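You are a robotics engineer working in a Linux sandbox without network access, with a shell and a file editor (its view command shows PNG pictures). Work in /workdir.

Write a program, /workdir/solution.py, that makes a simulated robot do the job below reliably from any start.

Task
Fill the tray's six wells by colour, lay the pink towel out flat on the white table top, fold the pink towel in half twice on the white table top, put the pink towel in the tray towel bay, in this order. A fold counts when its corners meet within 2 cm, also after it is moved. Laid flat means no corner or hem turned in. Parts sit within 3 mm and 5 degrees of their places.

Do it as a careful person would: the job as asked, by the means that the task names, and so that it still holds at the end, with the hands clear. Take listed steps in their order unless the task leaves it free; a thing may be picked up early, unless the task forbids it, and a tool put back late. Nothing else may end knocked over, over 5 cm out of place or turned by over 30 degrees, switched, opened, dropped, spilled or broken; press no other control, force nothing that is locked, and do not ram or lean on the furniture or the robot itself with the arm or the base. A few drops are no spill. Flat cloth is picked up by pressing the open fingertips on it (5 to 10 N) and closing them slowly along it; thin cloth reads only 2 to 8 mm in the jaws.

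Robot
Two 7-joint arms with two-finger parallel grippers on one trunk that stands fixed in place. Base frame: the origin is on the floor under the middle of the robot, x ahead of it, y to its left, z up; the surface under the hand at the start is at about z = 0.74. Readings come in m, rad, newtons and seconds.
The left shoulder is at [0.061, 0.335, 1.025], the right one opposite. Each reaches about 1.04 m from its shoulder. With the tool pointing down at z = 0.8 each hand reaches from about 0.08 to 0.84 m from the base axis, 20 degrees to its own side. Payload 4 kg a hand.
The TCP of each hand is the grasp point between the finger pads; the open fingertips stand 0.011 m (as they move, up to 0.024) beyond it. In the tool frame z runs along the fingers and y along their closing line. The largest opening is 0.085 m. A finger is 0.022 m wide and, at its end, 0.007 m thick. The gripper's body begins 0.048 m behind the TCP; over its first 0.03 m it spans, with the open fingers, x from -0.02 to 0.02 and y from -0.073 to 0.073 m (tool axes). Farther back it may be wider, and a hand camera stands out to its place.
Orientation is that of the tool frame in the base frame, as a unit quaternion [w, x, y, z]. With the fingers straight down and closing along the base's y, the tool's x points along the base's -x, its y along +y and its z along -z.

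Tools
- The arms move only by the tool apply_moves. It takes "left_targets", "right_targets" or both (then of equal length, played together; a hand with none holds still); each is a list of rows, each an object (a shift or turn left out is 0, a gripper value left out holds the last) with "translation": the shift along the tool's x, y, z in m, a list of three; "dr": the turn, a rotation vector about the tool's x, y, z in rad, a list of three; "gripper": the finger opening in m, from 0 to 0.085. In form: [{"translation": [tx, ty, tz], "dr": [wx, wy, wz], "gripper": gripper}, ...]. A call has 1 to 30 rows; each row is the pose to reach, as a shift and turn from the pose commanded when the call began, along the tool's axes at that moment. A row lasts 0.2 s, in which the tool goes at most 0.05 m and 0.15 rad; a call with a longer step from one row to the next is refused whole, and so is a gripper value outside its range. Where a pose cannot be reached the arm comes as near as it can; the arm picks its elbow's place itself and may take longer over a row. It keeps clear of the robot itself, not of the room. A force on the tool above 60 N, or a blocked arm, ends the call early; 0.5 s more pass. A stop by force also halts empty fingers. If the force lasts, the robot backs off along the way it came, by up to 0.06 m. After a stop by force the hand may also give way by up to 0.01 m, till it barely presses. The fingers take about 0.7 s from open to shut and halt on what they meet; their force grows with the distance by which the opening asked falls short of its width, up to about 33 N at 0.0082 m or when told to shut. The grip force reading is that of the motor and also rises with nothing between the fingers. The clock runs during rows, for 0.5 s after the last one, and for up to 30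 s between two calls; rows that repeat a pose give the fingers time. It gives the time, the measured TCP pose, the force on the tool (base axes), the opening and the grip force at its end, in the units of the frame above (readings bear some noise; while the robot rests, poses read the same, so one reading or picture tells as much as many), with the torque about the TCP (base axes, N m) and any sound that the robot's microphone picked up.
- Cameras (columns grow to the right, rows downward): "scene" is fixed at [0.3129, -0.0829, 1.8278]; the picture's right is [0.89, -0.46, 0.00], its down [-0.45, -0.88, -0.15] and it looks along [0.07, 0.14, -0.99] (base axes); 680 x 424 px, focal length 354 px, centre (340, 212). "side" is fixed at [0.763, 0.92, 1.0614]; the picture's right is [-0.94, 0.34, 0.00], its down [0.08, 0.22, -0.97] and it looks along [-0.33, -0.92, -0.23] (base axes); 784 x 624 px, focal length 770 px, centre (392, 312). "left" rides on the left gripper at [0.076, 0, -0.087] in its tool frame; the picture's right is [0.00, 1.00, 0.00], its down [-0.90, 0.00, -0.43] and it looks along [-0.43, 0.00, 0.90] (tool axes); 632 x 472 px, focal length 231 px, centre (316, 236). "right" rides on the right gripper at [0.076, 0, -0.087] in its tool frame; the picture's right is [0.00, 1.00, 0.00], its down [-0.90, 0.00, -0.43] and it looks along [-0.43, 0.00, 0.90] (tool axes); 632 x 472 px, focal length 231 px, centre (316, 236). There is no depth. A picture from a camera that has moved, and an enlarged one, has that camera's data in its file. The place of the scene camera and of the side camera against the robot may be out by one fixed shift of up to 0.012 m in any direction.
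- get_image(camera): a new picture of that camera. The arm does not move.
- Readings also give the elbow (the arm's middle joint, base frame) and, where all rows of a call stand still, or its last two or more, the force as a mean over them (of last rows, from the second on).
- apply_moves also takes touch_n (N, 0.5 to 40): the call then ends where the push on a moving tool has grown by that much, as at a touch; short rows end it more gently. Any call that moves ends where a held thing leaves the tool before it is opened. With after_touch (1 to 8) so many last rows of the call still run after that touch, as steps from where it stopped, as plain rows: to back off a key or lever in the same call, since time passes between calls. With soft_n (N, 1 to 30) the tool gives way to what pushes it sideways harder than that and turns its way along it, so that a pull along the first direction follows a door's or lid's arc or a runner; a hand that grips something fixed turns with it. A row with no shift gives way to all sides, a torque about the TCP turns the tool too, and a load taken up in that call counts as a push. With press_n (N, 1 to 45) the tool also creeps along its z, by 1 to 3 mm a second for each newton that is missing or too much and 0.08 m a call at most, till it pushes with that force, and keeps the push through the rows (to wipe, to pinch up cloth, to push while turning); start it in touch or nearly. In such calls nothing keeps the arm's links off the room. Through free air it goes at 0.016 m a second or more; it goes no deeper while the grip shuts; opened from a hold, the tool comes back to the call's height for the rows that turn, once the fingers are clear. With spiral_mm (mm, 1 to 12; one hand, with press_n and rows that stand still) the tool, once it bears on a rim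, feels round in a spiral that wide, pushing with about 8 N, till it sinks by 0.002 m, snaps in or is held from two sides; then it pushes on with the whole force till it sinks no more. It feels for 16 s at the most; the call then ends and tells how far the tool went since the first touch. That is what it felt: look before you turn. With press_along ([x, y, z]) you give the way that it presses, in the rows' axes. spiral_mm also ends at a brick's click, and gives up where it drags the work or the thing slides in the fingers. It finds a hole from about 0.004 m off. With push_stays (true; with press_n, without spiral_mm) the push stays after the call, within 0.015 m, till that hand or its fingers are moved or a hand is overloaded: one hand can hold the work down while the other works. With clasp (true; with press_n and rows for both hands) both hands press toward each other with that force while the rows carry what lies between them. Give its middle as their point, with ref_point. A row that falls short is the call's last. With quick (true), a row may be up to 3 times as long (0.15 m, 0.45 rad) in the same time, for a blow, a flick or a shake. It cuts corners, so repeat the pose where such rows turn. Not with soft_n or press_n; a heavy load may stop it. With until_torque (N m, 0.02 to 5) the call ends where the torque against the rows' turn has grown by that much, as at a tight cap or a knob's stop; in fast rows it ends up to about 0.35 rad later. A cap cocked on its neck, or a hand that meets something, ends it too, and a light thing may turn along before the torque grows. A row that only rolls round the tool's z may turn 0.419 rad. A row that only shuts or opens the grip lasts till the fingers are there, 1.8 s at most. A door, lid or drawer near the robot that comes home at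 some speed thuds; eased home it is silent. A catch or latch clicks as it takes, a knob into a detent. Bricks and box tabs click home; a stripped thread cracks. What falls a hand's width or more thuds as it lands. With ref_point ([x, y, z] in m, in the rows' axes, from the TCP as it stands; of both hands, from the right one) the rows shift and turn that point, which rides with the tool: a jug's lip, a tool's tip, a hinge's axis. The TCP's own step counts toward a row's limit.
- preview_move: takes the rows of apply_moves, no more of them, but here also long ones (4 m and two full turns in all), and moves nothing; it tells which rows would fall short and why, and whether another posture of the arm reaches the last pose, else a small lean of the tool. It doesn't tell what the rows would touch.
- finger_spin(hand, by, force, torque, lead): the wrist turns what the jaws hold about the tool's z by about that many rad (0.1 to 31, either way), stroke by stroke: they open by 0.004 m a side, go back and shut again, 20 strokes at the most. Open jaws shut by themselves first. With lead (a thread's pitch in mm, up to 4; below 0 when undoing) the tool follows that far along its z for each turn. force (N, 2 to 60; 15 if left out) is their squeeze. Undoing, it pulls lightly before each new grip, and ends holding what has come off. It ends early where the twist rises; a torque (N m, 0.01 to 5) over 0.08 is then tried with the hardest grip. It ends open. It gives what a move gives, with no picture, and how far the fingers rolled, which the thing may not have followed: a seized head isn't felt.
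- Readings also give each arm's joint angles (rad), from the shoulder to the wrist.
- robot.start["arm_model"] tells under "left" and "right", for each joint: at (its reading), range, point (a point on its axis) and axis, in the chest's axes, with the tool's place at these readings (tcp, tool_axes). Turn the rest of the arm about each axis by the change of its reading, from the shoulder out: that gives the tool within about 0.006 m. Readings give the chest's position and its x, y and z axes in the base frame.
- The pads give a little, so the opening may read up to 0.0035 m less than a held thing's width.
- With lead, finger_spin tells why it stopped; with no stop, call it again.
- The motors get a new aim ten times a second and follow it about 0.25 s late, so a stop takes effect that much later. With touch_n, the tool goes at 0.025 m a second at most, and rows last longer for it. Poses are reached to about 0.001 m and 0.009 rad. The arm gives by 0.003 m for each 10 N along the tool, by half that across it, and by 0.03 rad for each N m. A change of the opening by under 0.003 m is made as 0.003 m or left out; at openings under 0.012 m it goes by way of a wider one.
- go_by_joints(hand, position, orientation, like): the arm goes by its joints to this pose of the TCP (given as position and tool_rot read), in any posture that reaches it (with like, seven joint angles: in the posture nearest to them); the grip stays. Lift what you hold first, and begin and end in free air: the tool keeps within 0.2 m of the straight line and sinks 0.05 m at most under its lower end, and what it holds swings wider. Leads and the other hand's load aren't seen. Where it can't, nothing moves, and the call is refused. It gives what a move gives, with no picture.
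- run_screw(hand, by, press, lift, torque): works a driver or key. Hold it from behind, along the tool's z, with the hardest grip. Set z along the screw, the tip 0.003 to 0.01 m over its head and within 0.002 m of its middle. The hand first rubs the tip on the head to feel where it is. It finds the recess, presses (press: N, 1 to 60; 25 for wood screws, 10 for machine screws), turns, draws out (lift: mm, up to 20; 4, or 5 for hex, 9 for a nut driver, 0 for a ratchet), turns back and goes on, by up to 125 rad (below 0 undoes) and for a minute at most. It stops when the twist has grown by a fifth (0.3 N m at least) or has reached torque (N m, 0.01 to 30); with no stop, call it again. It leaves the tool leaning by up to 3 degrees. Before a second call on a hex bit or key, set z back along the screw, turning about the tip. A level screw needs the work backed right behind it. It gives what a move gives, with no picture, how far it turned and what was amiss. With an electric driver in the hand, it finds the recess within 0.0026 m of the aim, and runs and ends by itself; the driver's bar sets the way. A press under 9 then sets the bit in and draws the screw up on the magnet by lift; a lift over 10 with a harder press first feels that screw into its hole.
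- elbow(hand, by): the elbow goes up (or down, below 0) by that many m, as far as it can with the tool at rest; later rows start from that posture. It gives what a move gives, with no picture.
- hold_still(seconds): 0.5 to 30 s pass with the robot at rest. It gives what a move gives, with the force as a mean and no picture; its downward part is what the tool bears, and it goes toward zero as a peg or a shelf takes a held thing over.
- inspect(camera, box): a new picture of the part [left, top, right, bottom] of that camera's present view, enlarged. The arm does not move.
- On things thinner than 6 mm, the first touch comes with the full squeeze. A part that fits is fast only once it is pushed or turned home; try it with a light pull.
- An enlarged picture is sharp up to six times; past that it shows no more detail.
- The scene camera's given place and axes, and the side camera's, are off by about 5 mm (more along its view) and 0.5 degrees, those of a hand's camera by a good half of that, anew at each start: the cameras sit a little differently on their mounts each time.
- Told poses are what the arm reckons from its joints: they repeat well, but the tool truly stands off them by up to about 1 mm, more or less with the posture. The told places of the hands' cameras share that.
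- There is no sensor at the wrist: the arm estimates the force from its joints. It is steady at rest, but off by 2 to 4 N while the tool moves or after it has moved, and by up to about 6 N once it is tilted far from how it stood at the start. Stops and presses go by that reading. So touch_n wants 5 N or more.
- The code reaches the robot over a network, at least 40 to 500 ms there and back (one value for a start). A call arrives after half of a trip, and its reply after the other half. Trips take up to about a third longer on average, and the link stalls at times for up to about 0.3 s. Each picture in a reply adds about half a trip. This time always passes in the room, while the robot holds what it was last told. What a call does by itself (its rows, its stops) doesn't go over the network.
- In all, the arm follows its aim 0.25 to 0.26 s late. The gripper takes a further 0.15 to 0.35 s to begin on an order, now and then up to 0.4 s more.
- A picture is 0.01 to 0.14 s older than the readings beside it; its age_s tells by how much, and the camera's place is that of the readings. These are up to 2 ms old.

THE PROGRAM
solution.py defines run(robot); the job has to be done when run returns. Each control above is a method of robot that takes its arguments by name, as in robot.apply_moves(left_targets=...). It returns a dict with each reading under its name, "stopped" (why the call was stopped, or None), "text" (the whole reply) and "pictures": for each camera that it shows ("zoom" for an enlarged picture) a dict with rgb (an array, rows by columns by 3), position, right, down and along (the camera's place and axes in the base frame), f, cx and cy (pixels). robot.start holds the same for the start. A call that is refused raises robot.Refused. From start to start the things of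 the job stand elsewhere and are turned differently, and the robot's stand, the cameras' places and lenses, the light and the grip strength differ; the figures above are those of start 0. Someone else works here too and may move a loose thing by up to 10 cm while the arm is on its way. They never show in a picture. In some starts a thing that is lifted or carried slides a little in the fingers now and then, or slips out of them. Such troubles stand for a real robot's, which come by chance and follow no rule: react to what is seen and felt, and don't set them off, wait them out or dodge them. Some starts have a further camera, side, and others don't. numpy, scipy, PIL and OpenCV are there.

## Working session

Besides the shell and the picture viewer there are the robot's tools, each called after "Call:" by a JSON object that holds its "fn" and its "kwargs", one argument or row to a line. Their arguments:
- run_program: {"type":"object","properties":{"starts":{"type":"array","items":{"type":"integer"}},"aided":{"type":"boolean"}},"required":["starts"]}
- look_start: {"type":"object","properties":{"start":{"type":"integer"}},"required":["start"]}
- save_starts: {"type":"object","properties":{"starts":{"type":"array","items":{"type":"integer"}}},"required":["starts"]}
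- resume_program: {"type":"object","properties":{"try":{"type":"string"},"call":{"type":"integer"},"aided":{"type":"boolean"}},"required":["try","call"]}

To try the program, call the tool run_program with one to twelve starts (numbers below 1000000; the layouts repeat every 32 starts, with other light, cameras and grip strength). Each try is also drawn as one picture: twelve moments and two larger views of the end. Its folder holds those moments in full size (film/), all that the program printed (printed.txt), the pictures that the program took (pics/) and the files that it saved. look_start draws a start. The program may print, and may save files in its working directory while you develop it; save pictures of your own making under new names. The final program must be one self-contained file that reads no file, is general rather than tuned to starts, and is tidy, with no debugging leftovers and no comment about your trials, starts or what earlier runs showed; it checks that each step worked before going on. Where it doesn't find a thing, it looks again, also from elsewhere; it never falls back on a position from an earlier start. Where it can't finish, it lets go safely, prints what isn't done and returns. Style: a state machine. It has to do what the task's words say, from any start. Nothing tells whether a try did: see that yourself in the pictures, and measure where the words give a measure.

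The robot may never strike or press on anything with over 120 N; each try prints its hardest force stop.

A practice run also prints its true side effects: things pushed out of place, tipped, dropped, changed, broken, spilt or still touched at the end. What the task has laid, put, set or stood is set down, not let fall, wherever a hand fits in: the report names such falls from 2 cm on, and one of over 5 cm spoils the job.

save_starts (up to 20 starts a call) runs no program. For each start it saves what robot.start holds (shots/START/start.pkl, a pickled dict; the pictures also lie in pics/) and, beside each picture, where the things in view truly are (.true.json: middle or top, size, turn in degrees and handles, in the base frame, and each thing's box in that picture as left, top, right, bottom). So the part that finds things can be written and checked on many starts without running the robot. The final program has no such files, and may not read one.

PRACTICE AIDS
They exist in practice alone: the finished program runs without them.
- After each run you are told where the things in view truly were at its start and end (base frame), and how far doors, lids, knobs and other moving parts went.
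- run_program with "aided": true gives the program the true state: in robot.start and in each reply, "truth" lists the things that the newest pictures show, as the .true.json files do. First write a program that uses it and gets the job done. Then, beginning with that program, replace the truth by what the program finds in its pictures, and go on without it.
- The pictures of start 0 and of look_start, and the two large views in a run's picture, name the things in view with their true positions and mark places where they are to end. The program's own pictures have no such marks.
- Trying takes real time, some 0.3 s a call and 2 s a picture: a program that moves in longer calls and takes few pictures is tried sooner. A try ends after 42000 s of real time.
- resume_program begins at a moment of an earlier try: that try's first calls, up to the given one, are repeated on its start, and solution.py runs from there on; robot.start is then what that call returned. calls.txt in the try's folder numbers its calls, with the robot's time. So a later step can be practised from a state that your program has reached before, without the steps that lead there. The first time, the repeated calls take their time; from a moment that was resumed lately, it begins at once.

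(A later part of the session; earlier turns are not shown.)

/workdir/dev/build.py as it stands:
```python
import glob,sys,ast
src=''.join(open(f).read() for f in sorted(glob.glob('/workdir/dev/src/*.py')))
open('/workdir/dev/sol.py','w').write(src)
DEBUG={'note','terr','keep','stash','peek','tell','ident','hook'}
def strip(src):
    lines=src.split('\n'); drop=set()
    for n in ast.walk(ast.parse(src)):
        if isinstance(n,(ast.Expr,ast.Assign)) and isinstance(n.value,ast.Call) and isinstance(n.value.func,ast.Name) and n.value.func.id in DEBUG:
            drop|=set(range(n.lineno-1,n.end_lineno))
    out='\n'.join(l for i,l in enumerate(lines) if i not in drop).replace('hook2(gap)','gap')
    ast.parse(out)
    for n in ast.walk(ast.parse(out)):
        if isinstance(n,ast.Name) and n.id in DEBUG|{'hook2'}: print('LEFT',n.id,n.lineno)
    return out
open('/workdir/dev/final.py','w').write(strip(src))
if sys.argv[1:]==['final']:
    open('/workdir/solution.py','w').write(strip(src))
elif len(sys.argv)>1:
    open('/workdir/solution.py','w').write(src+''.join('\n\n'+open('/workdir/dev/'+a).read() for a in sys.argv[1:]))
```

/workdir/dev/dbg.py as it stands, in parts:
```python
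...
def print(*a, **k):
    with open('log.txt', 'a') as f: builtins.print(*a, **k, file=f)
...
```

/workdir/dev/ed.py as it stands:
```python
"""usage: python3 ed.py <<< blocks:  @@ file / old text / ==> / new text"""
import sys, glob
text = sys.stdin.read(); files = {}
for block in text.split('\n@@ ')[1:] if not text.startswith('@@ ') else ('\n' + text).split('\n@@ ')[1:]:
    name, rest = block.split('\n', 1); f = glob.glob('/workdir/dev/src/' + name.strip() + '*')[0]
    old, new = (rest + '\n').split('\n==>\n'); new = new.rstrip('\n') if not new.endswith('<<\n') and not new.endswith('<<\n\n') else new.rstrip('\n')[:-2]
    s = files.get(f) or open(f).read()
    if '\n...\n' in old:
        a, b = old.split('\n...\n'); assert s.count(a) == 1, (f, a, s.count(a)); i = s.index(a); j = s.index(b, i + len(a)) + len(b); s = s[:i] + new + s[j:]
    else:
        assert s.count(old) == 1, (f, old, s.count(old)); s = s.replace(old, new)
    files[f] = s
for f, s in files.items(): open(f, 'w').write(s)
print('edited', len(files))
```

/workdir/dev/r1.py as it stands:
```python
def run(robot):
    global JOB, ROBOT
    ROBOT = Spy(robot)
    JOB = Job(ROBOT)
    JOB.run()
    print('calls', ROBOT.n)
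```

```bash
cd /workdir/dev; sed -n '/^class Arms/,$p' src/10_motion.py; sed -n '1,/^class Spreader/p' src/60_spread.py
```

```text
class Arms:
    """Moves the hands along paths of poses and keeps their latest readings."""

    def __init__(self, robot):
        self.robot = robot
        self.reading = robot.start
        chest = np.array(robot.start["chest position"])
        self.shoulder = {h: chest + robot.start["arm_model"][h]["point"][1] for h in HANDS}
        self.opening = {h: FULL_OPEN for h in HANDS}
        self.aim = {}
        for h in HANDS:
            self.forget_aim(h)

    def pose(self, hand):
        """The measured pose."""
        w, x, y, z = self.reading[hand + "_tool_rot"]
        near = self.aim[hand].yaw if hand in self.aim else self.yaw_by_joints(hand)
        return Pose.of(self.reading[hand + "_position"], Rotation.from_quat([x, y, z, w]).as_matrix(), near)

    def yaw_by_joints(self, hand):
        roll = self.reading[hand + "_joint angles"][6] * -SIDES[hand]
        return self.middle_yaw(hand, self.reading[hand + "_position"]) + roll

    def forget_aim(self, hand):
        self.aim.pop(hand, None)
        self.aim[hand] = self.pose(hand)

    def width(self, hand):
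        return self.reading[hand + "_grip_width"]

    def middle_yaw(self, hand, xy):
        """The yaw at which the last joint is in the middle of its range."""
        return angle_of(np.asarray(xy)[:2] - self.shoulder[hand][:2]) - math.pi

    def reaches(self, hand, pose):
        wrist = pose.xyz - WRIST_TO_TCP * pose.rot[:, 2]
        return (WRIST_RANGE[0] <= norm(wrist - self.shoulder[hand]) <= WRIST_RANGE[1]
                and abs(pose.yaw - self.middle_yaw(hand, wrist)) <= YAW_RANGE)

    def leant_into_reach(self, hand, pose):
        """The pose, leant as little as it takes for the arm to get there."""
        outward = unit((pose.xyz - self.shoulder[hand])[:2])
        for lean in sorted(np.arange(-0.5, 1.1, 0.04), key=abs):
            leant = pose.but(lean=pose.lean + lean * outward, grip=pose.grip)
            if self.reaches(hand, leant):
                return leant
        return pose

    def move(self, paths, speed=0.24, rest=0, **options):
        """Goes through the poses given for each hand, all hands in step. Returns why
        it was stopped, or None; a pose that is not reached counts as a stop."""
        tracks = self._tracks({h: p if isinstance(p, list) else [p] for h, p in paths.items()}, speed, rest)
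        count = len(next(iter(tracks.values())))
        start = 0
        while start < count:
            end = start + 1
            while end < min(count, start + MAX_ROWS) and all(
                    self.aim[h].turn_to(t[end]) < 2.9 for h, t in tracks.items()):
                end += 1
            stopped = self._play({h: t[start:end] for h, t in tracks.items()}, options)
            if stopped:
                return stopped
            start = end
        return None

    def _tracks(self, paths, speed, rest):
        tracks = {h: [] for h in paths}
        last = {h: self.aim[h] for h in paths}
        for goals in zip(*paths.values()):
            goals = dict(zip(paths, goals))
            rows = max(max(norm(g.xyz - last[h].xyz) / (speed * ROW_TIME), last[h].turn_to(g) / 0.14)
                       for h, g in goals.items())
            rows = max(1, math.ceil(rows))
            for h, goal in goals.items():
                tracks[h] += [last[h].towards(goal, (i + 1) / rows) for i in range(rows)]
            last = goals
        return {h: t + t[-1:] * rest for h, t in tracks.items()}

    def _play(self, tracks, options):
        targets = {}
        for h, track in tracks.items():
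            aim = self.aim[h]
            rows = targets[h + "_targets"] = []
            for pose in track:
                rows.append({"translation": (aim.rot.T @ (pose.xyz - aim.xyz)).tolist(),
                             "dr": Rotation.from_matrix(aim.rot.T @ pose.rot).as_rotvec().tolist()})
                if pose.grip is not None:
                    rows[-1]["gripper"] = self.opening[h] = float(np.clip(pose.grip, 0, FULL_OPEN))
        try:
            self.reading = self.robot.apply_moves(**targets, **options)
        except self.robot.Refused as refusal:
            raise Setback(f"a move was refused: {refusal}") from None
        stopped = self.reading["stopped"]
        if not stopped and OUT_OF_REACH in self.reading["text"]:
            stopped = OUT_OF_REACH
        for h, track in tracks.items():
            measured = self.pose(h) if stopped else Pose.of(self.pose(h).xyz, self.pose(h).rot, track[-1].yaw)
            settled = not stopped and not options and norm(measured.xyz - track[-1].xyz) < 0.002
            self.aim[h] = track[-1].towards(measured, 0.3 if settled else 1.0)
        return stopped

    def go(self, paths, **options):
        """A move that has to get to its end."""
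        stopped = self.move(paths, **options)
        if stopped:
            raise Setback("a move was stopped: " + stopped)

    def grip(self, hand, opening):
        return self.move({hand: self.aim[hand].but(grip=opening)})

    def easy_joints(self, hand, pose):
        """Roughly the joint angles that reach a pose with the elbow up."""
        middle = self.middle_yaw(hand, pose.xyz)
        return [-SIDES[hand] * (middle + math.pi), 0.5, 0.0, 1.5, 0.0, 1.1, -SIDES[hand] * (pose.yaw - middle)]

    def wound_up(self, hand):
        """Whether the shoulder has drifted far from its easy posture."""
        joints = self.reading[hand + "_joint angles"]
        return abs(joints[0] - self.easy_joints(hand, self.aim[hand])[0]) > 1.3 or joints[1] < -0.1

    def unwind(self, hand):
        """Goes up, then through free air by the joints, and ends high over the table in the easy posture."""
        note('unwind', hand, self.reading[hand + '_joint angles'])
        if self.aim[hand].xyz[2] < TABLE_Z + 0.22:
            self.move({hand: self.leant_into_reach(hand, self.aim[hand].but(z=TABLE_Z + 0.28))})
        pose = Pose(at_height(REST_AT[hand], TABLE_Z + 0.30), self.middle_yaw(hand, REST_AT[hand]))
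        x, y, z, w = Rotation.from_matrix(pose.rot).as_quat().tolist()
        try:
            self.reading = self.robot.go_by_joints(hand=hand, position=pose.xyz.tolist(),
                                                   orientation=[w, x, y, z], like=self.easy_joints(hand, pose))
        except self.robot.Refused as refusal:
            raise Setback(f"the {hand} arm finds no way: {refusal}") from None
        self.forget_aim(hand)

    def cross(self, hands, paths):
        """Moves through free air along the paths that a function lays from where the hands are. An
        arm that has wound itself up, or that falls short, is brought into its easy posture first."""
        for last_try in (False, True):
            for hand in hands:
                if last_try or self.wound_up(hand):
                    self.unwind(hand)
            stopped = self.move(paths())
            if not stopped:
                return
            if last_try or stopped != OUT_OF_REACH:
                raise Setback("a move was stopped: " + stopped)



# ------------------------------------------------------------------ handling cloth

PINCH_OPENING = 0.040
PINCH_FORCE = 6.5
HOVER = 0.06
EMPTY_JAWS = 0.0015
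PATCH = 0.03                                # half the side of a piece of outline that is followed
BEST_WORK_PLACE = np.array([0.49, -0.03])   # where both hands reach all of the towel
FORWARD = np.array([1.0, 0.0])
ALMOST_FLAT = 0.094                         # the least area that such a towel covers
TAUT_HEM = 0.272                            # between two hands that hold it by its corners


def tips_at(xy, z, yaw, lean=(0.0, 0.0), opening=0.005):
    """The pose with the fingertips at a place."""
    pose = Pose(at_height(xy, z), yaw, lean)
    return pose.but(by=-pose.rot[:, 2] * tip_length(opening))


def closing_yaw(direction):
    """A yaw at which the jaws close along a level direction."""
    return angle_of(direction) - math.pi / 2


def hand_points(pose):
    """Points on the hand's boxes, for keeping the other hand off them."""
    shares = np.array(list(itertools.product((0, 1), (0, 1), (0, 0.33, 0.67, 1))))
    boxes = hand_boxes(PINCH_OPENING)
    return pose.xyz + (boxes[:, :1] + shares * (boxes[:, 1:] - boxes[:, :1])).reshape(-1, 3) @ pose.rot.T


def together(steps):
    return {h: [step[h] for step in steps] for h in steps[0]}


def turning(start, end, count=6):
    """Steps from one pair of poses to another in which the hands come no nearer or farther on the way."""
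    first, last = ((poses["left"].xyz - poses["right"].xyz)[:2] for poses in (start, end))
    steps = []
    for share in np.linspace(0, 1, count + 1)[1:]:
        step = {h: start[h].towards(end[h], share) for h in HANDS}
        middle = (step["left"].xyz + step["right"].xyz) / 2
        angle = angle_of(first) + share * nearest_turn(angle_of(last) - angle_of(first), 0)
        half = at_height(heading(angle) * ((1 - share) * norm(first) + share * norm(last)) / 2, 0.0)
        steps.append({h: step[h].but(xyz=middle + side * half) for h, side in zip(HANDS, (1, -1))})
    return steps


class ClothHands:
    """Pinching, holding and letting go of cloth, and looking at it."""

    def __init__(self, arms, eyes):
        self.arms, self.eyes = arms, eyes
        self.table_z = eyes.table_z
        self.place = None           # the middle of the free room on the table
        self.towel_at = None
        self.latest = None          # the latest relief
        self.top_hem = None         # two spots on the uppermost hem of a fold that has to be undone

    def within_reach(self, paths):
        return {h: [self.arms.leant_into_reach(h, pose) for pose in path] for h, path in paths.items()}

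    def fly(self, goals, height=0.20):
        """Takes empty hands up, across and down to their goals."""
        def path(now, goal):
            far = norm((goal.xyz - now.xyz)[:2]) > 0.08 or now.turn_to(goal) > 0.5
            ends = [p.but(z=max(p.xyz[2], self.table_z + (height if far else HOVER))) for p in (now, goal)]
            return [ends[0].towards(ends[1], k / 5) for k in range(6)] + [goal]
        self.arms.cross(goals, lambda: self.within_reach({h: path(self.arms.aim[h], goal) for h, goal in goals.items()}))

    def aside(self, hand):
        """The pose of a hand that is out of the way."""
        xy = (0.36, 0.56 if hand == "left" else -0.66)
        yaw = np.clip(self.arms.aim[hand].yaw, *(self.arms.middle_yaw(hand, xy) + np.array([-1.9, 1.9])))
        return Pose(at_height(xy, self.table_z + 0.32), yaw)

    # -- looking

    def towel_bounds(self, view):
        """The corners of a box round the towel, if a view shows it."""
        places = grid((0.12, -0.85), (1.1, 0.7), 0.005)
        patch = largest_patch(plan_map([view], "pink", places, self.table_z + 2 * LAYER) > 0.5)
        return (places[patch].min(0), places[patch].max(0)) if patch.sum() > 200 else None

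    def find_towel(self):
        """Looks where the towel was last seen, then over the whole table. Returns a box round it."""
        known = [] if self.towel_at is None else [self.towel_at]
        for xy in known + [np.array(xy) for xy in ((0.62, 0.2), (0.5, -0.15), (0.45, 0.4))]:
            for _ in range(3):
                self.fly({"left": self.eyes.facing(xy, 0.44)[0], "right": self.aside("right")})
                bounds = self.towel_bounds(self.eyes.look("left"))
                if bounds is None:
                    break
                self.towel_at = np.mean(bounds, 0)
                if norm(self.towel_at - xy) < 0.08:
                    return bounds
                xy = self.towel_at
        raise Setback("the towel is not in sight")

    def relief(self):
        """Measures the towel in three enlarged pictures from different places."""
        low, high = self.find_towel()
        low, high = low - 0.025, high + 0.025
        box = at_height(list(itertools.product(*zip(low, high))), self.table_z + LAYER)
        distance = np.clip(1.15 * (high - low).max(), 0.28, 0.44)
        views = []
        for pose in self.eyes.facing(self.towel_at, distance, 0.15 * heading(np.radians([0, 120, 240]))):
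            self.arms.go({"left": pose})
            views.append(self.eyes.close_up(self.eyes.look("left"), "left", box, margin=0))
        self.latest = Relief(views, low, high, self.table_z)
        keep(self.latest, low, high)
        return self.latest

    # -- choosing poses

    def leanings(self, hand, spot, yaw, z):
        """The reachable poses with the open fingertips round a spot, each with what its lean costs."""
        options = []
        for roll, pitch in itertools.product((0, 0.17, -0.17, 0.35, -0.35, 0.5, -0.5), (0, 0.12, 0.24)):
            pose = tips_at(spot.xy, z, yaw, roll * left_of(spot.inward) + pitch * spot.inward, PINCH_OPENING)
            if self.arms.reaches(hand, pose) and self.arms.reaches(hand, pose.but(by=UP * HOVER)):
                options.append((abs(roll) + 3 * abs(pitch), pose))
        return options

    def apart(self, left, right):
        """Whether the hands, and the arms as seen from above, are clear of each other."""
        arms = [np.linspace(self.arms.shoulder[h], p.xyz - WRIST_TO_TCP * p.rot[:, 2], 12)[:, :2]
                for h, p in zip(HANDS, (left, right))]
        return (norm(arms[0][:, None] - arms[1]).min() > 0.17
                and left.clearance(PINCH_OPENING, hand_points(right)).min() > 0.02
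                and right.clearance(PINCH_OPENING, hand_points(left)).min() > 0.02)

    def side_by_side(self, spots, yaws, z):
        """The cost and the poses of the least leaning way to have both hands at their spots."""
        options = itertools.product(*(self.leanings(h, spots[h], yaws[h], z) for h in HANDS))
        for (a, left), (b, right) in sorted(options, key=lambda o: o[0][0] ** 2 + o[1][0] ** 2)[:120]:
            if self.apart(left, right):
                return a + b, {"left": left, "right": right}
        return math.inf, None

    # -- pinching

    def cover_round(self, hand, xy, half):
        """Maps of where a hand's camera sees cloth round a place, and of where it sees at all."""
        places = at_height(grid(xy - half, xy + half, CELL), self.table_z + LAYER)
        view = self.eyes.close_up(self.eyes.look(hand), hand, places[::10, ::10])
        pixels = view.project(places)
        return view.sample(view.mask("pink"), pixels), view.sees(pixels).astype(np.float32)

    def displacement(self, hand, patch, xy, reach):
        """How far from its place a hand's camera sees the piece of outline that a map of the cloth shows."""
        shown, seen = self.cover_round(hand, xy, PATCH + reach)
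        misses = (cv2.matchTemplate(seen - shown, patch, cv2.TM_CCORR) + cv2.matchTemplate(shown, 1 - patch, cv2.TM_CCORR)
                  + 0.1 * cv2.matchTemplate(1 - seen, np.ones_like(patch), cv2.TM_CCORR)) / patch.size
        offset = np.array(np.unravel_index(misses.argmin(), misses.shape)) * CELL - reach
        note('displacement', hand, offset * 1000, misses.min(), seen.mean())
        if misses.min() > 0.1 or np.abs(offset).max() > reach - 2 * CELL:
            raise Setback("the towel is not where it was")
        return offset

    def nip(self, poses, opening=PINCH_OPENING, force=PINCH_FORCE):
        """Presses the open fingertips on the cloth and closes them along it. Returns the hands that are empty."""
        arms = self.arms
        self.fly({h: pose.but(by=UP * HOVER, grip=opening) for h, pose in poses.items()})
        arms.go({h: pose.but(by=UP * 0.008) for h, pose in poses.items()}, speed=0.15, rest=2)
        idle = {h: np.clip(arms.reading[h + "_force"][2], -1, 3) for h in poses}
        press = force + float(np.mean(list(idle.values())))
        for _ in range(4):
            arms.go({h: arms.aim[h].but() for h in poses}, rest=4, press_n=press)
            if all(arms.reading[h + "_force"][2] - idle[h] > force / 2 for h in poses):
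                break
        arms.go({h: arms.aim[h].but(grip=0.0) for h in poses}, press_n=press)
        note('pinched', {h: arms.width(h) for h in poses}, idle)
        return [h for h in poses if arms.width(h) < EMPTY_JAWS]

    def pinch(self, poses, opening=PINCH_OPENING, force=PINCH_FORCE):
        empty = self.nip(poses, opening, force)
        if empty:
            self.nip({h: poses[h] for h in empty}, opening, 9.5)
        self.check_hold(poses)

    def check_hold(self, hands):
        for hand in hands:
            if self.arms.width(hand) < EMPTY_JAWS:
                raise Setback(f"the {hand} hand has no hold on the towel")

    def let_go(self, hands, opening=PINCH_OPENING):
        self.arms.go({h: self.arms.aim[h].but(grip=opening) for h in hands})
        self.arms.go(self.within_reach({h: [self.arms.aim[h].but(by=UP * HOVER)] for h in hands}))


# ------------------------------------------------------------------ laying the towel flat

class Spreader:
```

```bash
cd /workdir/dev; python3 ed.py <<'EOF'
@@ 70
z + SLANT_UP), self.arms.aim[hand].yaw)
==>
z + SLANT_UP), self.arms.aim[hand].yaw + SLANT_TURN)
@@ 70
SLANT_OUT, SLANT_UP = 0.135, 0.163              # the camera's place for a look under the packet's upper layers
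==>
SLANT_OUT, SLANT_UP, SLANT_TURN = 0.135, 0.163, 0.35    # the camera's pose for a look under the packet's upper layers
EOF
python3 build.py dbg.py r1.py; cd ..; python3 -c "import solution; print(solution.TIME_LIMIT, solution.SLANT_TURN)"; python3 dev/undef.py solution.py | grep -v "unused local"
```

```text
edited 1
10000.0 0.35
unused globals ['USE_TRUTH', 'hook2', 'revive', 'run', 'time', 'under_look']
unused methods []
unread attrs set()
```

```bash
cd /workdir/dev; echo "TIME_LIMIT = 5400" > lim.py; python3 build.py dbg.py r1.py lim.py; cd ..; python3 -c "import solution; print(solution.TIME_LIMIT, solution.SLANT_TURN)"; python3 dev/undef.py solution.py | grep -v "unused local"
```

```text
5400 0.35
unused globals ['USE_TRUTH', 'hook2', 'revive', 'run', 'time', 'under_look']
unused methods []
unread attrs set()
```

Call:
{"fn": "run_program", "kwargs": {
  "starts": [128,129,130,131,132,133,134,135,136,137,138,139],
  "aided": true
}}

```text
start 128: the program ran to its end; ended at 3030 s after 1632 calls; force stops 0; side effects: none; picture: runs/106_start128/film.png
truly, at the start (base frame, m): green mask cup middle [0.521, 0.371, 0.763], turned -109.0 degrees; orange scrub pot middle [0.536, 0.263, 0.765], turned -120.0 degrees; blue toner flask middle [0.519, 0.06, 0.783], turned -178.0 degrees; black charcoal tub middle [0.4, 0.101, 0.766], turned 156.0 degrees; red balm stick middle [0.407, 0.015, 0.771], turned -91.0 degrees; purple face roller middle [0.728, 0.457, 0.796], turned 141.0 degrees; pink towel middle [0.701, 0.247, 0.758], its own corners [[0.716, 0.259, 0.743], [0.821, 0.229, 0.743], [0.614, 0.176, 0.743], [0.687, 0.359, 0.748]], 37% lying open; white table top top [0.558, -0.206, 0.74], turned 90.0 degrees; tray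 towel bay top [0.34, 0.275, 0.745], turned 90.0 degrees; facial tray middle [0.34, 0.319, 0.752], turned -90.0 degrees; roller holder middle [0.598, 0.443, 0.753], turned -90.0 degrees
truly, at the end (base frame, m): green mask cup middle [0.413, 0.424, 0.768], turned -94.0 degrees; orange scrub pot middle [0.352, 0.443, 0.77], turned -89.0 degrees; blue toner flask middle [0.309, 0.401, 0.788], turned -177.0 degrees; black charcoal tub middle [0.254, 0.417, 0.771], turned 35.0 degrees; red balm stick middle [0.291, 0.449, 0.776], turned -16.0 degrees; purple face roller middle [0.361, 0.395, 0.801], turned -165.0 degrees; pink towel middle [0.336, 0.271, 0.759], its own corners [[0.408, 0.197, 0.765], [0.402, 0.197, 0.748], [0.4, 0.186, 0.752], [0.406, 0.187, 0.756]], 26% lying open; white table top top [0.558, -0.206, 0.74], turned 90.0 degrees; tray towel bay top [0.34, 0.275, 0.745], turned 90.0 degrees; folded grey t-shirt middle [0.412, -0.74, 0.769], turned -89.0 degrees; folded grey t-shirt middle [0.429, -0.735, 0.749], turned -91.0 degrees; facial tray middle [0.339, 0.319, 0.752], turned -90.0 degrees; roller holder middle [0.598, 0.443, 0.753], turned -90.0 degrees

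start 129: the program ran to its end; ended at 885 s after 568 calls; force stops 0; side effects: none; picture: runs/106_start129/film.png
truly, at the start (base frame, m): green mask cup middle [0.557, 0.434, 0.763], turned 33.0 degrees; orange scrub pot middle [0.748, 0.481, 0.765], turned 139.0 degrees; blue toner flask middle [0.663, 0.136, 0.783], turned 2.0 degrees; black charcoal tub middle [0.411, -0.031, 0.766], turned 137.0 degrees; red balm stick middle [0.607, 0.006, 0.771], turned 175.0 degrees; purple face roller middle [0.552, 0.197, 0.796], turned 123.0 degrees; pink towel middle [0.802, 0.269, 0.759], its own corners [[0.818, 0.274, 0.743], [0.916, 0.231, 0.748], [0.69, 0.198, 0.743], [0.779, 0.394, 0.744]], 37% lying open; white table top top [0.608, -0.206, 0.74], turned 90.0 degrees; tray towel bay top [0.39, 0.275, 0.745], turned 90.0 degrees; facial tray middle [0.39, 0.319, 0.752], turned -90.0 degrees; roller holder middle [0.648, 0.444, 0.753], turned -90.0 degrees
truly, at the end (base frame, m): green mask cup middle [0.464, 0.425, 0.768], turned 33.0 degrees; orange scrub pot middle [0.402, 0.444, 0.77], turned 135.0 degrees; blue toner flask middle [0.36, 0.402, 0.788], turned -12.0 degrees; black charcoal tub middle [0.305, 0.418, 0.771], turned -167.0 degrees; red balm stick middle [0.341, 0.449, 0.776], turned 69.0 degrees; purple face roller middle [0.412, 0.396, 0.801], turned -165.0 degrees; pink towel middle [0.392, 0.264, 0.759], its own corners [[0.459, 0.18, 0.752], [0.462, 0.182, 0.765], [0.465, 0.194, 0.769], [0.464, 0.19, 0.749]], 26% lying open; white table top top [0.608, -0.206, 0.74], turned 90.0 degrees; tray towel bay top [0.39, 0.275, 0.745], turned 90.0 degrees; folded grey t-shirt middle [0.462, -0.74, 0.769], turned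 -89.0 degrees; folded grey t-shirt middle [0.479, -0.735, 0.749], turned -91.0 degrees; facial tray middle [0.39, 0.319, 0.752], turned -90.0 degrees; roller holder middle [0.648, 0.444, 0.753], turned -90.0 degrees

start 130: the program ran to its end; ended at 831 s after 569 calls; force stops 0; side effects: none; picture: runs/106_start130/film.png
truly, at the start (base frame, m): green mask cup middle [0.526, 0.43, 0.763], turned -87.0 degrees; orange scrub pot middle [0.552, 0.327, 0.765], turned 77.0 degrees; blue toner flask middle [0.341, 0.08, 0.783], turned 14.0 degrees; black charcoal tub middle [0.594, 0.09, 0.766], turned 93.0 degrees; red balm stick middle [0.507, 0.145, 0.771], turned 171.0 degrees; purple face roller middle [0.556, 0.195, 0.796], turned -64.0 degrees; pink towel middle [0.714, 0.216, 0.758], its own corners [[0.73, 0.227, 0.743], [0.829, 0.185, 0.749], [0.621, 0.145, 0.743], [0.685, 0.343, 0.743]], 37% lying open; white table top top [0.558, -0.206, 0.74], turned 90.0 degrees; tray towel bay top [0.34, 0.275, 0.745], turned 90.0 degrees; roller holder middle [0.598, 0.443, 0.753], turned -90.0 degrees; facial tray middle [0.34, 0.319, 0.752], turned -90.0 degrees
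truly, at the end (base frame, m): green mask cup middle [0.415, 0.423, 0.768], turned -86.0 degrees; orange scrub pot middle [0.352, 0.443, 0.77], turned 93.0 degrees; blue toner flask middle [0.311, 0.4, 0.788], turned 29.0 degrees; black charcoal tub middle [0.255, 0.417, 0.771], turned -162.0 degrees; red balm stick middle [0.293, 0.449, 0.776], turned -174.0 degrees; purple face roller middle [0.361, 0.394, 0.801], turned 15.0 degrees; pink towel middle [0.344, 0.267, 0.758], its own corners [[0.418, 0.195, 0.767], [0.417, 0.194, 0.748], [0.415, 0.188, 0.753], [0.411, 0.181, 0.757]], 25% lying open; white table top top [0.558, -0.206, 0.74], turned 90.0 degrees; tray towel bay top [0.34, 0.274, 0.745], turned 90.0 degrees; folded grey t-shirt middle [0.412, -0.74, 0.769], turned -89.0 degrees; folded grey t-shirt middle [0.429, -0.735, 0.749], turned -91.0 degrees; facial tray middle [0.34, 0.318, 0.752], turned -90.0 degrees; roller holder middle [0.598, 0.443, 0.753], turned -90.0 degrees

start 131: the program ran to its end; ended at 2177 s after 1329 calls; force stops 0; side effects: none; picture: runs/106_start131/film.png
truly, at the start (base frame, m): green mask cup middle [0.511, 0.274, 0.763], turned -94.0 degrees; orange scrub pot middle [0.58, 0.265, 0.765], turned -85.0 degrees; blue toner flask middle [0.761, 0.356, 0.783], turned 35.0 degrees; black charcoal tub middle [0.499, -0.05, 0.766], turned 168.0 degrees; red balm stick middle [0.525, 0.207, 0.771], turned -36.0 degrees; purple face roller middle [0.403, -0.033, 0.796], turned 44.0 degrees; pink towel middle [0.743, 0.14, 0.759], its own corners [[0.757, 0.147, 0.743], [0.849, 0.086, 0.748], [0.616, 0.049, 0.743], [0.734, 0.268, 0.744]], 36% lying open; white table top top [0.558, -0.306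, 0.74], turned 90.0 degrees; tray towel bay top [0.34, 0.175, 0.745], turned 90.0 degrees; roller holder middle [0.598, 0.344, 0.753], turned -90.0 degrees; facial tray middle [0.34, 0.219, 0.752], turned -90.0 degrees
truly, at the end (base frame, m): green mask cup middle [0.413, 0.324, 0.768], turned -98.0 degrees; orange scrub pot middle [0.352, 0.343, 0.77], turned -49.0 degrees; blue toner flask middle [0.309, 0.3, 0.788], turned 5.0 degrees; black charcoal tub middle [0.254, 0.316, 0.771], turned -162.0 degrees; red balm stick middle [0.291, 0.348, 0.776], turned 24.0 degrees; purple face roller middle [0.361, 0.294, 0.801], turned 165.0 degrees; pink towel middle [0.34, 0.17, 0.756], its own corners [[0.409, 0.09, 0.758], [0.412, 0.088, 0.751], [0.417, 0.098, 0.748], [0.409, 0.101, 0.765]], 27% lying open; white table top top [0.558, -0.306, 0.74], turned 90.0 degrees; tray towel bay top [0.34, 0.174, 0.745], turned 90.0 degrees; folded grey t-shirt middle [0.412, -0.84, 0.769], turned -89.0 degrees; folded grey t-shirt middle [0.429, -0.835, 0.749], turned -91.0 degrees; facial tray middle [0.34, 0.218, 0.752], turned -90.0 degrees; roller holder middle [0.598, 0.344, 0.753], turned -90.0 degrees

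start 132: the program ran to its end; ended at 795 s after 496 calls; force stops 0; side effects: none; picture: runs/106_start132/film.png
truly, at the start (base frame, m): green mask cup middle [0.558, 0.133, 0.763], turned 152.0 degrees; orange scrub pot middle [0.569, 0.326, 0.765], turned -94.0 degrees; blue toner flask middle [0.492, 0.012, 0.783], turned -157.0 degrees; black charcoal tub middle [0.584, 0.264, 0.766], turned 23.0 degrees; red balm stick middle [0.368, -0.005, 0.771], turned 34.0 degrees; purple face roller middle [0.745, 0.424, 0.796], turned -105.0 degrees; pink towel middle [0.818, 0.198, 0.759], its own corners [[0.831, 0.202, 0.743], [0.936, 0.191, 0.744], [0.729, 0.123, 0.743], [0.797, 0.306, 0.749]], 37% lying open; white table top top [0.608, -0.256, 0.74], turned 90.0 degrees; tray towel bay top [0.39, 0.225, 0.745], turned 90.0 degrees; facial tray middle [0.39, 0.269, 0.752], turned -90.0 degrees; roller holder middle [0.648, 0.394, 0.753], turned -90.0 degrees
truly, at the end (base frame, m): green mask cup middle [0.464, 0.373, 0.768], turned 167.0 degrees; orange scrub pot middle [0.402, 0.393, 0.77], turned -82.0 degrees; blue toner flask middle [0.36, 0.351, 0.788], turned -157.0 degrees; black charcoal tub middle [0.305, 0.366, 0.771], turned 68.0 degrees; red balm stick middle [0.342, 0.399, 0.776], turned 159.0 degrees; purple face roller middle [0.412, 0.345, 0.801], turned 180.0 degrees; pink towel middle [0.39, 0.219, 0.757], its own corners [[0.456, 0.131, 0.753], [0.464, 0.145, 0.748], [0.455, 0.146, 0.765], [0.463, 0.135, 0.76]], 28% lying open; white table top top [0.608, -0.256, 0.74], turned 90.0 degrees; tray towel bay top [0.39, 0.225, 0.745], turned 90.0 degrees; folded grey t-shirt middle [0.462, -0.79, 0.769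], turned -89.0 degrees; folded grey t-shirt middle [0.479, -0.785, 0.749], turned -91.0 degrees; facial tray middle [0.39, 0.269, 0.752], turned -90.0 degrees

start 133: the program ran to its end; ended at 633 s after 435 calls; force stops 0; side effects: none; picture: runs/106_start133/film.png
truly, at the start (base frame, m): green mask cup middle [0.543, 0.45, 0.763], turned 83.0 degrees; orange scrub pot middle [0.578, 0.366, 0.765], turned -115.0 degrees; blue toner flask middle [0.578, 0.236, 0.783], turned 80.0 degrees; black charcoal tub middle [0.567, 0.003, 0.766], turned 43.0 degrees; red balm stick middle [0.704, 0.155, 0.771], turned -126.0 degrees; purple face roller middle [0.61, 0.451, 0.796], turned -131.0 degrees; pink towel middle [0.78, 0.25, 0.759], its own corners [[0.798, 0.259, 0.743], [0.884, 0.191, 0.748], [0.644, 0.156, 0.743], [0.786, 0.38, 0.743]], 38% lying open; white table top top [0.608, -0.206, 0.74], turned 90.0 degrees; tray towel bay top [0.39, 0.275, 0.745], turned 90.0 degrees; roller holder middle [0.648, 0.443, 0.753], turned -90.0 degrees; facial tray middle [0.39, 0.319, 0.752], turned -90.0 degrees
truly, at the end (base frame, m): green mask cup middle [0.465, 0.424, 0.768], turned 67.0 degrees; orange scrub pot middle [0.402, 0.443, 0.77], turned -130.0 degrees; blue toner flask middle [0.36, 0.401, 0.788], turned 64.0 degrees; black charcoal tub middle [0.304, 0.416, 0.771], turned 88.0 degrees; red balm stick middle [0.342, 0.448, 0.776], turned -5.0 degrees; purple face roller middle [0.412, 0.394, 0.801], turned -165.0 degrees; pink towel middle [0.391, 0.264, 0.757], its own corners [[0.462, 0.183, 0.753], [0.461, 0.183, 0.763], [0.461, 0.194, 0.766], [0.47, 0.193, 0.748]], 27% lying open; white table top top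 [0.608, -0.206, 0.74], turned 90.0 degrees; tray towel bay top [0.39, 0.274, 0.745], turned 90.0 degrees; folded grey t-shirt middle [0.462, -0.74, 0.769], turned -89.0 degrees; folded grey t-shirt middle [0.479, -0.735, 0.749], turned -91.0 degrees; facial tray middle [0.39, 0.318, 0.752], turned -90.0 degrees; roller holder middle [0.648, 0.443, 0.753], turned -90.0 degrees

start 134: the program ran to its end; ended at 3001 s after 1775 calls; force stops 0; side effects: none; picture: runs/106_start134/film.png
truly, at the start (base frame, m): green mask cup middle [0.497, 0.355, 0.763], turned -88.0 degrees; orange scrub pot middle [0.496, 0.273, 0.765], turned -115.0 degrees; blue toner flask middle [0.565, 0.095, 0.783], turned -26.0 degrees; black charcoal tub middle [0.632, -0.067, 0.766], turned 56.0 degrees; red balm stick middle [0.593, 0.023, 0.771], turned 32.0 degrees; purple face roller middle [0.766, 0.399, 0.796], turned -25.0 degrees; pink towel middle [0.757, 0.214, 0.758], its own corners [[0.774, 0.225, 0.743], [0.871, 0.178, 0.744], [0.646, 0.139, 0.743], [0.734, 0.339, 0.744]], 37% lying open; white table top top [0.558, -0.256, 0.74], turned 90.0 degrees; tray towel bay top [0.34, 0.225, 0.745], turned 90.0 degrees; roller holder middle [0.598, 0.393, 0.753], turned -90.0 degrees; facial tray middle [0.34, 0.269, 0.752], turned -90.0 degrees
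truly, at the end (base frame, m): green mask cup middle [0.414, 0.374, 0.768], turned -88.0 degrees; orange scrub pot middle [0.351, 0.393, 0.77], turned -69.0 degrees; blue toner flask middle [0.31, 0.351, 0.788], turned -25.0 degrees; black charcoal tub middle [0.255, 0.367, 0.771], turned 10.0 degrees; red balm stick middle [0.292, 0.399, 0.776], turned 92.0 degrees; purple face roller middle [0.361, 0.345, 0.801], turned 0.0 degrees; pink towel middle [0.344, 0.225, 0.757], its own corners [[0.416, 0.157, 0.768], [0.421, 0.154, 0.748], [0.417, 0.15, 0.754], [0.418, 0.142, 0.761]], 25% lying open; white table top top [0.558, -0.256, 0.74], turned 90.0 degrees; tray towel bay top [0.34, 0.225, 0.745], turned 90.0 degrees; folded grey t-shirt middle [0.412, -0.79, 0.769], turned -89.0 degrees; folded grey t-shirt middle [0.429, -0.785, 0.749], turned -91.0 degrees; facial tray middle [0.34, 0.269, 0.752], turned -90.0 degrees; roller holder middle [0.598, 0.393, 0.753], turned -90.0 degrees

start 135: the program ran to its end; ended at 4456 s after 3350 calls; force stops 0; side effects: none; picture: runs/106_start135/film.png
truly, at the start (base frame, m): green mask cup middle [0.575, 0.258, 0.763], turned -115.0 degrees; orange scrub pot middle [0.594, 0.17, 0.765], turned -65.0 degrees; blue toner flask middle [0.631, -0.052, 0.783], turned 108.0 degrees; black charcoal tub middle [0.457, -0.136, 0.766], turned 30.0 degrees; red balm stick middle [0.545, 0.098, 0.771], turned 125.0 degrees; purple face roller middle [0.801, 0.312, 0.796], turned -161.0 degrees; pink towel middle [0.772, 0.116, 0.761], its own corners [[0.772, 0.142, 0.743], [0.883, 0.088, 0.746], [0.681, 0.032, 0.743], [0.745, 0.234, 0.753]], 29% lying open; white table top top [0.608,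 -0.306, 0.74], turned 90.0 degrees; tray towel bay top [0.39, 0.175, 0.745], turned 90.0 degrees; facial tray middle [0.39, 0.219, 0.752], turned -90.0 degrees; roller holder middle [0.648, 0.344, 0.753], turned -90.0 degrees
truly, at the end (base frame, m): green mask cup middle [0.465, 0.324, 0.768], turned -100.0 degrees; orange scrub pot middle [0.403, 0.343, 0.77], turned -35.0 degrees; blue toner flask middle [0.36, 0.301, 0.788], turned 113.0 degrees; black charcoal tub middle [0.305, 0.317, 0.771], turned 45.0 degrees; red balm stick middle [0.342, 0.349, 0.776], turned -41.0 degrees; purple face roller middle [0.412, 0.295, 0.801], turned -180.0 degrees; pink towel middle [0.383, 0.172, 0.758], its own corners [[0.456, 0.1, 0.765], [0.458, 0.103, 0.748], [0.453, 0.095, 0.753], [0.456, 0.092, 0.758]], 26% lying open; white table top top [0.608, -0.306, 0.74], turned 90.0 degrees; tray towel bay top [0.39, 0.175, 0.745], turned 90.0 degrees; folded grey t-shirt middle [0.462, -0.84, 0.769], turned -89.0 degrees; folded grey t-shirt middle [0.479, -0.835, 0.749], turned -91.0 degrees; facial tray middle [0.39, 0.219, 0.752], turned -90.0 degrees

start 136: the program ran to its end; ended at 3048 s after 2185 calls; force stops 0; side effects: none; picture: runs/106_start136/film.png
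truly, at the start (base frame, m): green mask cup middle [0.614, 0.389, 0.763], turned 172.0 degrees; orange scrub pot middle [0.619, 0.221, 0.765], turned 102.0 degrees; blue toner flask middle [0.459, -0.008, 0.783], turned 112.0 degrees; black charcoal tub middle [0.595, 0.311, 0.766], turned -44.0 degrees; red balm stick middle [0.642, 0.118, 0.771], turned -128.0 degrees; purple face roller middle [0.582, -0.029, 0.796], turned -175.0 degrees; pink towel middle [0.826, 0.205, 0.758], its own corners [[0.84, 0.213, 0.743], [0.938, 0.172, 0.746], [0.719, 0.103, 0.743], [0.79, 0.336, 0.743]], 37% lying open; white table top top [0.658, -0.256, 0.74], turned 90.0 degrees; tray towel bay top [0.44, 0.225, 0.745], turned 90.0 degrees; facial tray middle [0.44, 0.269, 0.752], turned -90.0 degrees; roller holder middle [0.698, 0.393, 0.753], turned -90.0 degrees
truly, at the end (base frame, m): green mask cup middle [0.515, 0.373, 0.768], turned 172.0 degrees; orange scrub pot middle [0.452, 0.392, 0.77], turned 132.0 degrees; blue toner flask middle [0.411, 0.35, 0.788], turned 126.0 degrees; black charcoal tub middle [0.355, 0.366, 0.771], turned -28.0 degrees; red balm stick middle [0.392, 0.399, 0.776], turned -98.0 degrees; purple face roller middle [0.462, 0.344, 0.801], turned -180.0 degrees; pink towel middle [0.442, 0.218, 0.758], its own corners [[0.509, 0.146, 0.768], [0.516, 0.144, 0.748], [0.505, 0.131, 0.753], [0.513, 0.135, 0.764]], 26% lying open; white table top top [0.658, -0.256, 0.74], turned 90.0 degrees; tray towel bay top [0.44, 0.225, 0.745], turned 90.0 degrees; folded grey t-shirt middle [0.512, -0.79, 0.769], turned -89.0 degrees; folded grey t-shirt middle [0.529, -0.785, 0.749], turned -91.0 degrees; facial tray middle [0.44, 0.269, 0.752],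 turned -90.0 degrees

start 137: the program ran to its end; ended at 4443 s after 2537 calls; force stops 0; side effects: none; picture: runs/106_start137/film.png
truly, at the start (base frame, m): green mask cup middle [0.5, 0.358, 0.763], turned -94.0 degrees; orange scrub pot middle [0.562, 0.266, 0.765], turned -179.0 degrees; blue toner flask middle [0.537, 0.144, 0.783], turned -68.0 degrees; black charcoal tub middle [0.49, -0.073, 0.766], turned -114.0 degrees; red balm stick middle [0.533, 0.008, 0.771], turned 6.0 degrees; purple face roller middle [0.732, 0.35, 0.796], turned 13.0 degrees; pink towel middle [0.724, 0.131, 0.759], its own corners [[0.738, 0.145, 0.743], [0.842, 0.105, 0.749], [0.62, 0.026, 0.743], [0.678, 0.264, 0.743]], 38% lying open; white table top top [0.558, -0.306, 0.74], turned 90.0 degrees; tray towel bay top [0.34, 0.175, 0.745], turned 90.0 degrees; roller holder middle [0.598, 0.344, 0.753], turned -90.0 degrees; facial tray middle [0.34, 0.219, 0.752], turned -90.0 degrees
truly, at the end (base frame, m): green mask cup middle [0.414, 0.323, 0.768], turned -94.0 degrees; orange scrub pot middle [0.351, 0.343, 0.77], turned -149.0 degrees; blue toner flask middle [0.31, 0.301, 0.788], turned -84.0 degrees; black charcoal tub middle [0.254, 0.317, 0.771], turned -68.0 degrees; red balm stick middle [0.291, 0.348, 0.776], turned 95.0 degrees; purple face roller middle [0.361, 0.295, 0.801], turned 0.0 degrees; pink towel middle [0.338, 0.171, 0.757], its own corners [[0.406, 0.088, 0.751], [0.408, 0.088, 0.765], [0.404, 0.096, 0.77], [0.417, 0.102, 0.75]], 27% lying open; white table top top [0.558, -0.306, 0.74], turned 90.0 degrees; tray towel bay top [0.34, 0.175, 0.745], turned 90.0 degrees; folded grey t-shirt middle [0.412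, -0.84, 0.769], turned -89.0 degrees; folded grey t-shirt middle [0.429, -0.835, 0.749], turned -91.0 degrees; facial tray middle [0.34, 0.219, 0.752], turned -90.0 degrees; roller holder middle [0.598, 0.344, 0.753], turned -90.0 degrees

start 138: the program ran to its end; ended at 2273 s after 1276 calls; force stops 0; side effects: none; picture: runs/106_start138/film.png
truly, at the start (base frame, m): green mask cup middle [0.57, 0.509, 0.763], turned -27.0 degrees; orange scrub pot middle [0.576, 0.41, 0.765], turned -97.0 degrees; blue toner flask middle [0.68, 0.08, 0.783], turned -98.0 degrees; black charcoal tub middle [0.703, 0.15, 0.766], turned -10.0 degrees; red balm stick middle [0.455, 0.131, 0.771], turned -160.0 degrees; purple face roller middle [0.856, 0.377, 0.796], turned 173.0 degrees; pink towel middle [0.765, 0.29, 0.759], its own corners [[0.776, 0.297, 0.743], [0.878, 0.254, 0.746], [0.652, 0.203, 0.743], [0.741, 0.417, 0.744]], 36% lying open; white table top top [0.608, -0.156, 0.74], turned 90.0 degrees; tray towel bay top [0.39, 0.325, 0.745], turned 90.0 degrees; facial tray middle [0.39, 0.369, 0.752], turned -90.0 degrees; roller holder middle [0.648, 0.494, 0.753], turned -90.0 degrees
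truly, at the end (base frame, m): green mask cup middle [0.464, 0.474, 0.768], turned -26.0 degrees; orange scrub pot middle [0.402, 0.492, 0.77], turned -82.0 degrees; blue toner flask middle [0.36, 0.451, 0.788], turned -112.0 degrees; black charcoal tub middle [0.304, 0.466, 0.771], turned 168.0 degrees; red balm stick middle [0.341, 0.499, 0.776], turned -99.0 degrees; purple face roller middle [0.412, 0.445, 0.802], turned -165.0 degrees; pink towel middle [0.394, 0.317, 0.757], its own corners [[0.462, 0.245, 0.77], [0.463, 0.233, 0.758], [0.464, 0.234, 0.753], [0.474, 0.246, 0.75]], 26% lying open; white table top top [0.608, -0.156, 0.74], turned 90.0 degrees; tray towel bay top [0.39, 0.325, 0.745], turned 90.0 degrees; folded grey t-shirt middle [0.462, -0.69, 0.769], turned -89.0 degrees; folded grey t-shirt middle [0.479, -0.685, 0.749], turned -91.0 degrees; facial tray middle [0.39, 0.369, 0.752], turned -90.0 degrees; roller holder middle [0.648, 0.494, 0.753], turned -90.0 degrees

start 139: the program ran to its end; ended at 1256 s after 711 calls; force stops 0; side effects: none; picture: runs/106_start139/film.png
truly, at the start (base frame, m): green mask cup middle [0.629, 0.208, 0.763], turned -115.0 degrees; orange scrub pot middle [0.619, 0.062, 0.765], turned 146.0 degrees; blue toner flask middle [0.672, -0.014, 0.783], turned 91.0 degrees; black charcoal tub middle [0.634, 0.132, 0.766], turned -161.0 degrees; red balm stick middle [0.567, -0.111, 0.771], turned 12.0 degrees; purple face roller middle [0.734, 0.315, 0.8], turned -71.0 degrees; pink towel middle [0.801, 0.131, 0.759], its own corners [[0.809, 0.145, 0.743], [0.913, 0.095, 0.748], [0.702, 0.005, 0.743], [0.768, 0.261, 0.744]], 36% lying open; white table top top [0.658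, -0.356, 0.74], turned 90.0 degrees; tray towel bay top [0.44, 0.125, 0.745], turned 90.0 degrees; facial tray middle [0.44, 0.169, 0.752], turned -90.0 degrees; roller holder middle [0.734, 0.314, 0.753], turned -71.0 degrees
truly, at the end (base frame, m): green mask cup middle [0.514, 0.273, 0.768], turned -116.0 degrees; orange scrub pot middle [0.453, 0.292, 0.77], turned -170.0 degrees; blue toner flask middle [0.41, 0.251, 0.788], turned 46.0 degrees; black charcoal tub middle [0.356, 0.266, 0.771], turned -132.0 degrees; red balm stick middle [0.392, 0.299, 0.776], turned 87.0 degrees; purple face roller middle [0.461, 0.245, 0.801], turned -15.0 degrees; pink towel middle [0.44, 0.122, 0.757], its own corners [[0.513, 0.042, 0.761], [0.503, 0.048, 0.766], [0.515, 0.05, 0.748], [0.511, 0.035, 0.75]], 27% lying open; white table top top [0.658, -0.356, 0.74], turned 90.0 degrees; tray towel bay top [0.44, 0.125, 0.745], turned 90.0 degrees; folded grey t-shirt middle [0.512, -0.89, 0.769], turned -89.0 degrees; folded grey t-shirt middle [0.529, -0.885, 0.749], turned -91.0 degrees
```

```bash
cd /workdir/runs; ls 106_start128 | wc -l; for d in 106_*; do echo $d $(grep -E "== (find room|take out|set cameras|stow|check bay)|EST" $d/log.txt | sed -E 's/.*EST ([0-9]+\.[0-9]).*/(\1)/; s/\[ *([0-9]+)\.[0-9]\] == (..)[a-z]* ?(.)?.*/\2\1/'); done; cat 106_*/log.txt | grep -E "^[A-Za-z ]+: " | sed -E 's/row [0-9]+//' | cut -c1-120 | sort | uniq -c | sort -rn; grep -h "in bay" 106_*/log.txt
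```

```text
126
106_start128 fi817 se965 (19.5) se1522 (22.9) se2008 se2306 (18.5) se2702 (14.0) st2909 ch2953 (11.8)
106_start129 fi370 se615 (16.2) st777 ch816 (17.6)
106_start130 fi174 se573 (16.4) st723 ch771 (16.7)
106_start131 fi298 se687 se1274 (21.7) se1879 (15.8) st2085 ch2121 (16.2)
106_start132 fi198 se528 (16.3) st698 ch737 (16.1)
106_start133 fi181 se374 (15.4) st543 ch578 (13.4)
106_start134 fi219 se357 (17.6) st543 ch585 (21.8) fi616 ta629 se912 se1316 (13.8) st1529 ch1583 (42.0) fi1622 ta1633 se2185 (17.2) st2422 ch2462 (21.4) fi2494 ta2507 se2689 (15.2) st2874 ch2927 (17.2)
106_start135 fi550 se735 (21.0) se1184 (18.4) se1483 (20.2) se1968 se2296 (25.7) se2914 se3143 (13.4) st3291 ch3334 (21.4) fi3366 ta3374 se3500 (17.7) st3695 ch3730 (20.9) fi3755 ta3764 se3865 se4152 (12.7) st4367 ch4407 (11.7)
106_start136 fi383 se868 (17.1) st1020 ch1056 (20.1) fi1081 ta1089 se1217 se1513 se1845 (20.2) se2771 (16.0) st2963 ch2998 (17.5)
106_start137 fi222 se548 se941 (16.5) st1131 ch1183 (23.9) fi1228 ta1240 se1769 (19.9) se2703 (17.9) st2920 ch2970 (23.7) fi3015 ta3028 se3290 se3969 (16.9) st4303 ch4356 (17.5)
106_start138 fi1209 se1434 (18.7) se1917 (16.9) st2161 ch2202 (15.9)
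106_start139 fi213 se485 (20.9) se964 (16.6) st1151 ch1192 (17.6)
     12 check second fold: the second fold's corners do not meet
      9 carry: a move was stopped: stopped in  (left hand): the held thing left the tool; the commanded pose is now the measured
      8 compare corners: the first fold's corners do not meet
      8 check bay: the towel's corners no longer meet
      5 spread by two: a move was stopped: stopped in  (right hand): the held thing left the tool; the commanded pose is now the
      5 set down: a move was stopped: stopped in  (left hand): the held thing left the tool; the commanded pose is now the measu
      4 spread by one: a move was stopped: stopped in  (right hand): the held thing left the tool; the commanded pose is now the
      3 spread by two: a move was stopped: stopped in  (left hand): the held thing left the tool; the commanded pose is now the 
      3 spread by one: a move was stopped: stopped in  (left hand): the held thing left the tool; the commanded pose is now the 
      2 spread by one: the left hand has no hold on the towel
      1 spread by two: a move was stopped: out of reach
      1 search: the black part is not in sight
      1 insert: the purple part does not go into its well
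      1 grasp: the black part is no longer where it was
      1 compare corners: a corner of the towel is not where it should be
      1 check second fold: the second fold has gone wrong
[2982.7] in bay [90.9457 90.3376] [-8.84 -0.93]
[ 841.5] in bay [87.0483 96.8328] [-4.9277 -8.3231]
[ 788.9] in bay [90.1297 95.1466] [-2.3504 -4.4291]
[2139.1] in bay [93.2086 88.8708] [-4.0832 -1.5573]
[ 756.2] in bay [88.316  94.7975] [-2.2225 -2.9195]
[ 599.0] in bay [87.2234 93.8511] [-1.7697 -7.4195]
[ 604.2] in bay [91.2332 90.8954] [-2.8631  1.5541]
[1603.8] in bay [90.7161 87.3609] [-2.7913  2.155 ]
[2482.3] in bay [90.4367 93.6364] [ 1.4484 -5.4129]
[2959.2] in bay [86.558  88.6705] [-0.75   0.452]
[3356.2] in bay [92.8668 89.4055] [-5.7714  3.9432]
[3745.5] in bay [93.3222 91.1419] [-4.4367  0.5809]
[4423.1] in bay [96.4645 88.9103] [-11.135   -1.9586]
[1071.2] in bay [87.1581 96.4091] [-2.0432 -3.8724]
[3013.6] in bay [90.9567 95.4333] [-3.1261 -4.1067]
[1214.9] in bay [92.2959 98.4989] [-5.6001 -7.8088]
[3002.4] in bay [91.099 92.498] [-6.9124 -2.8226]
[4388.4] in bay [94.8937 90.4991] [-6.7083 -2.346 ]
[2229.5] in bay [89.7989 94.4655] [ 0.8745 -6.8641]
[1212.7] in bay [92.1858 92.8619] [-2.5716 -2.2091]
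```

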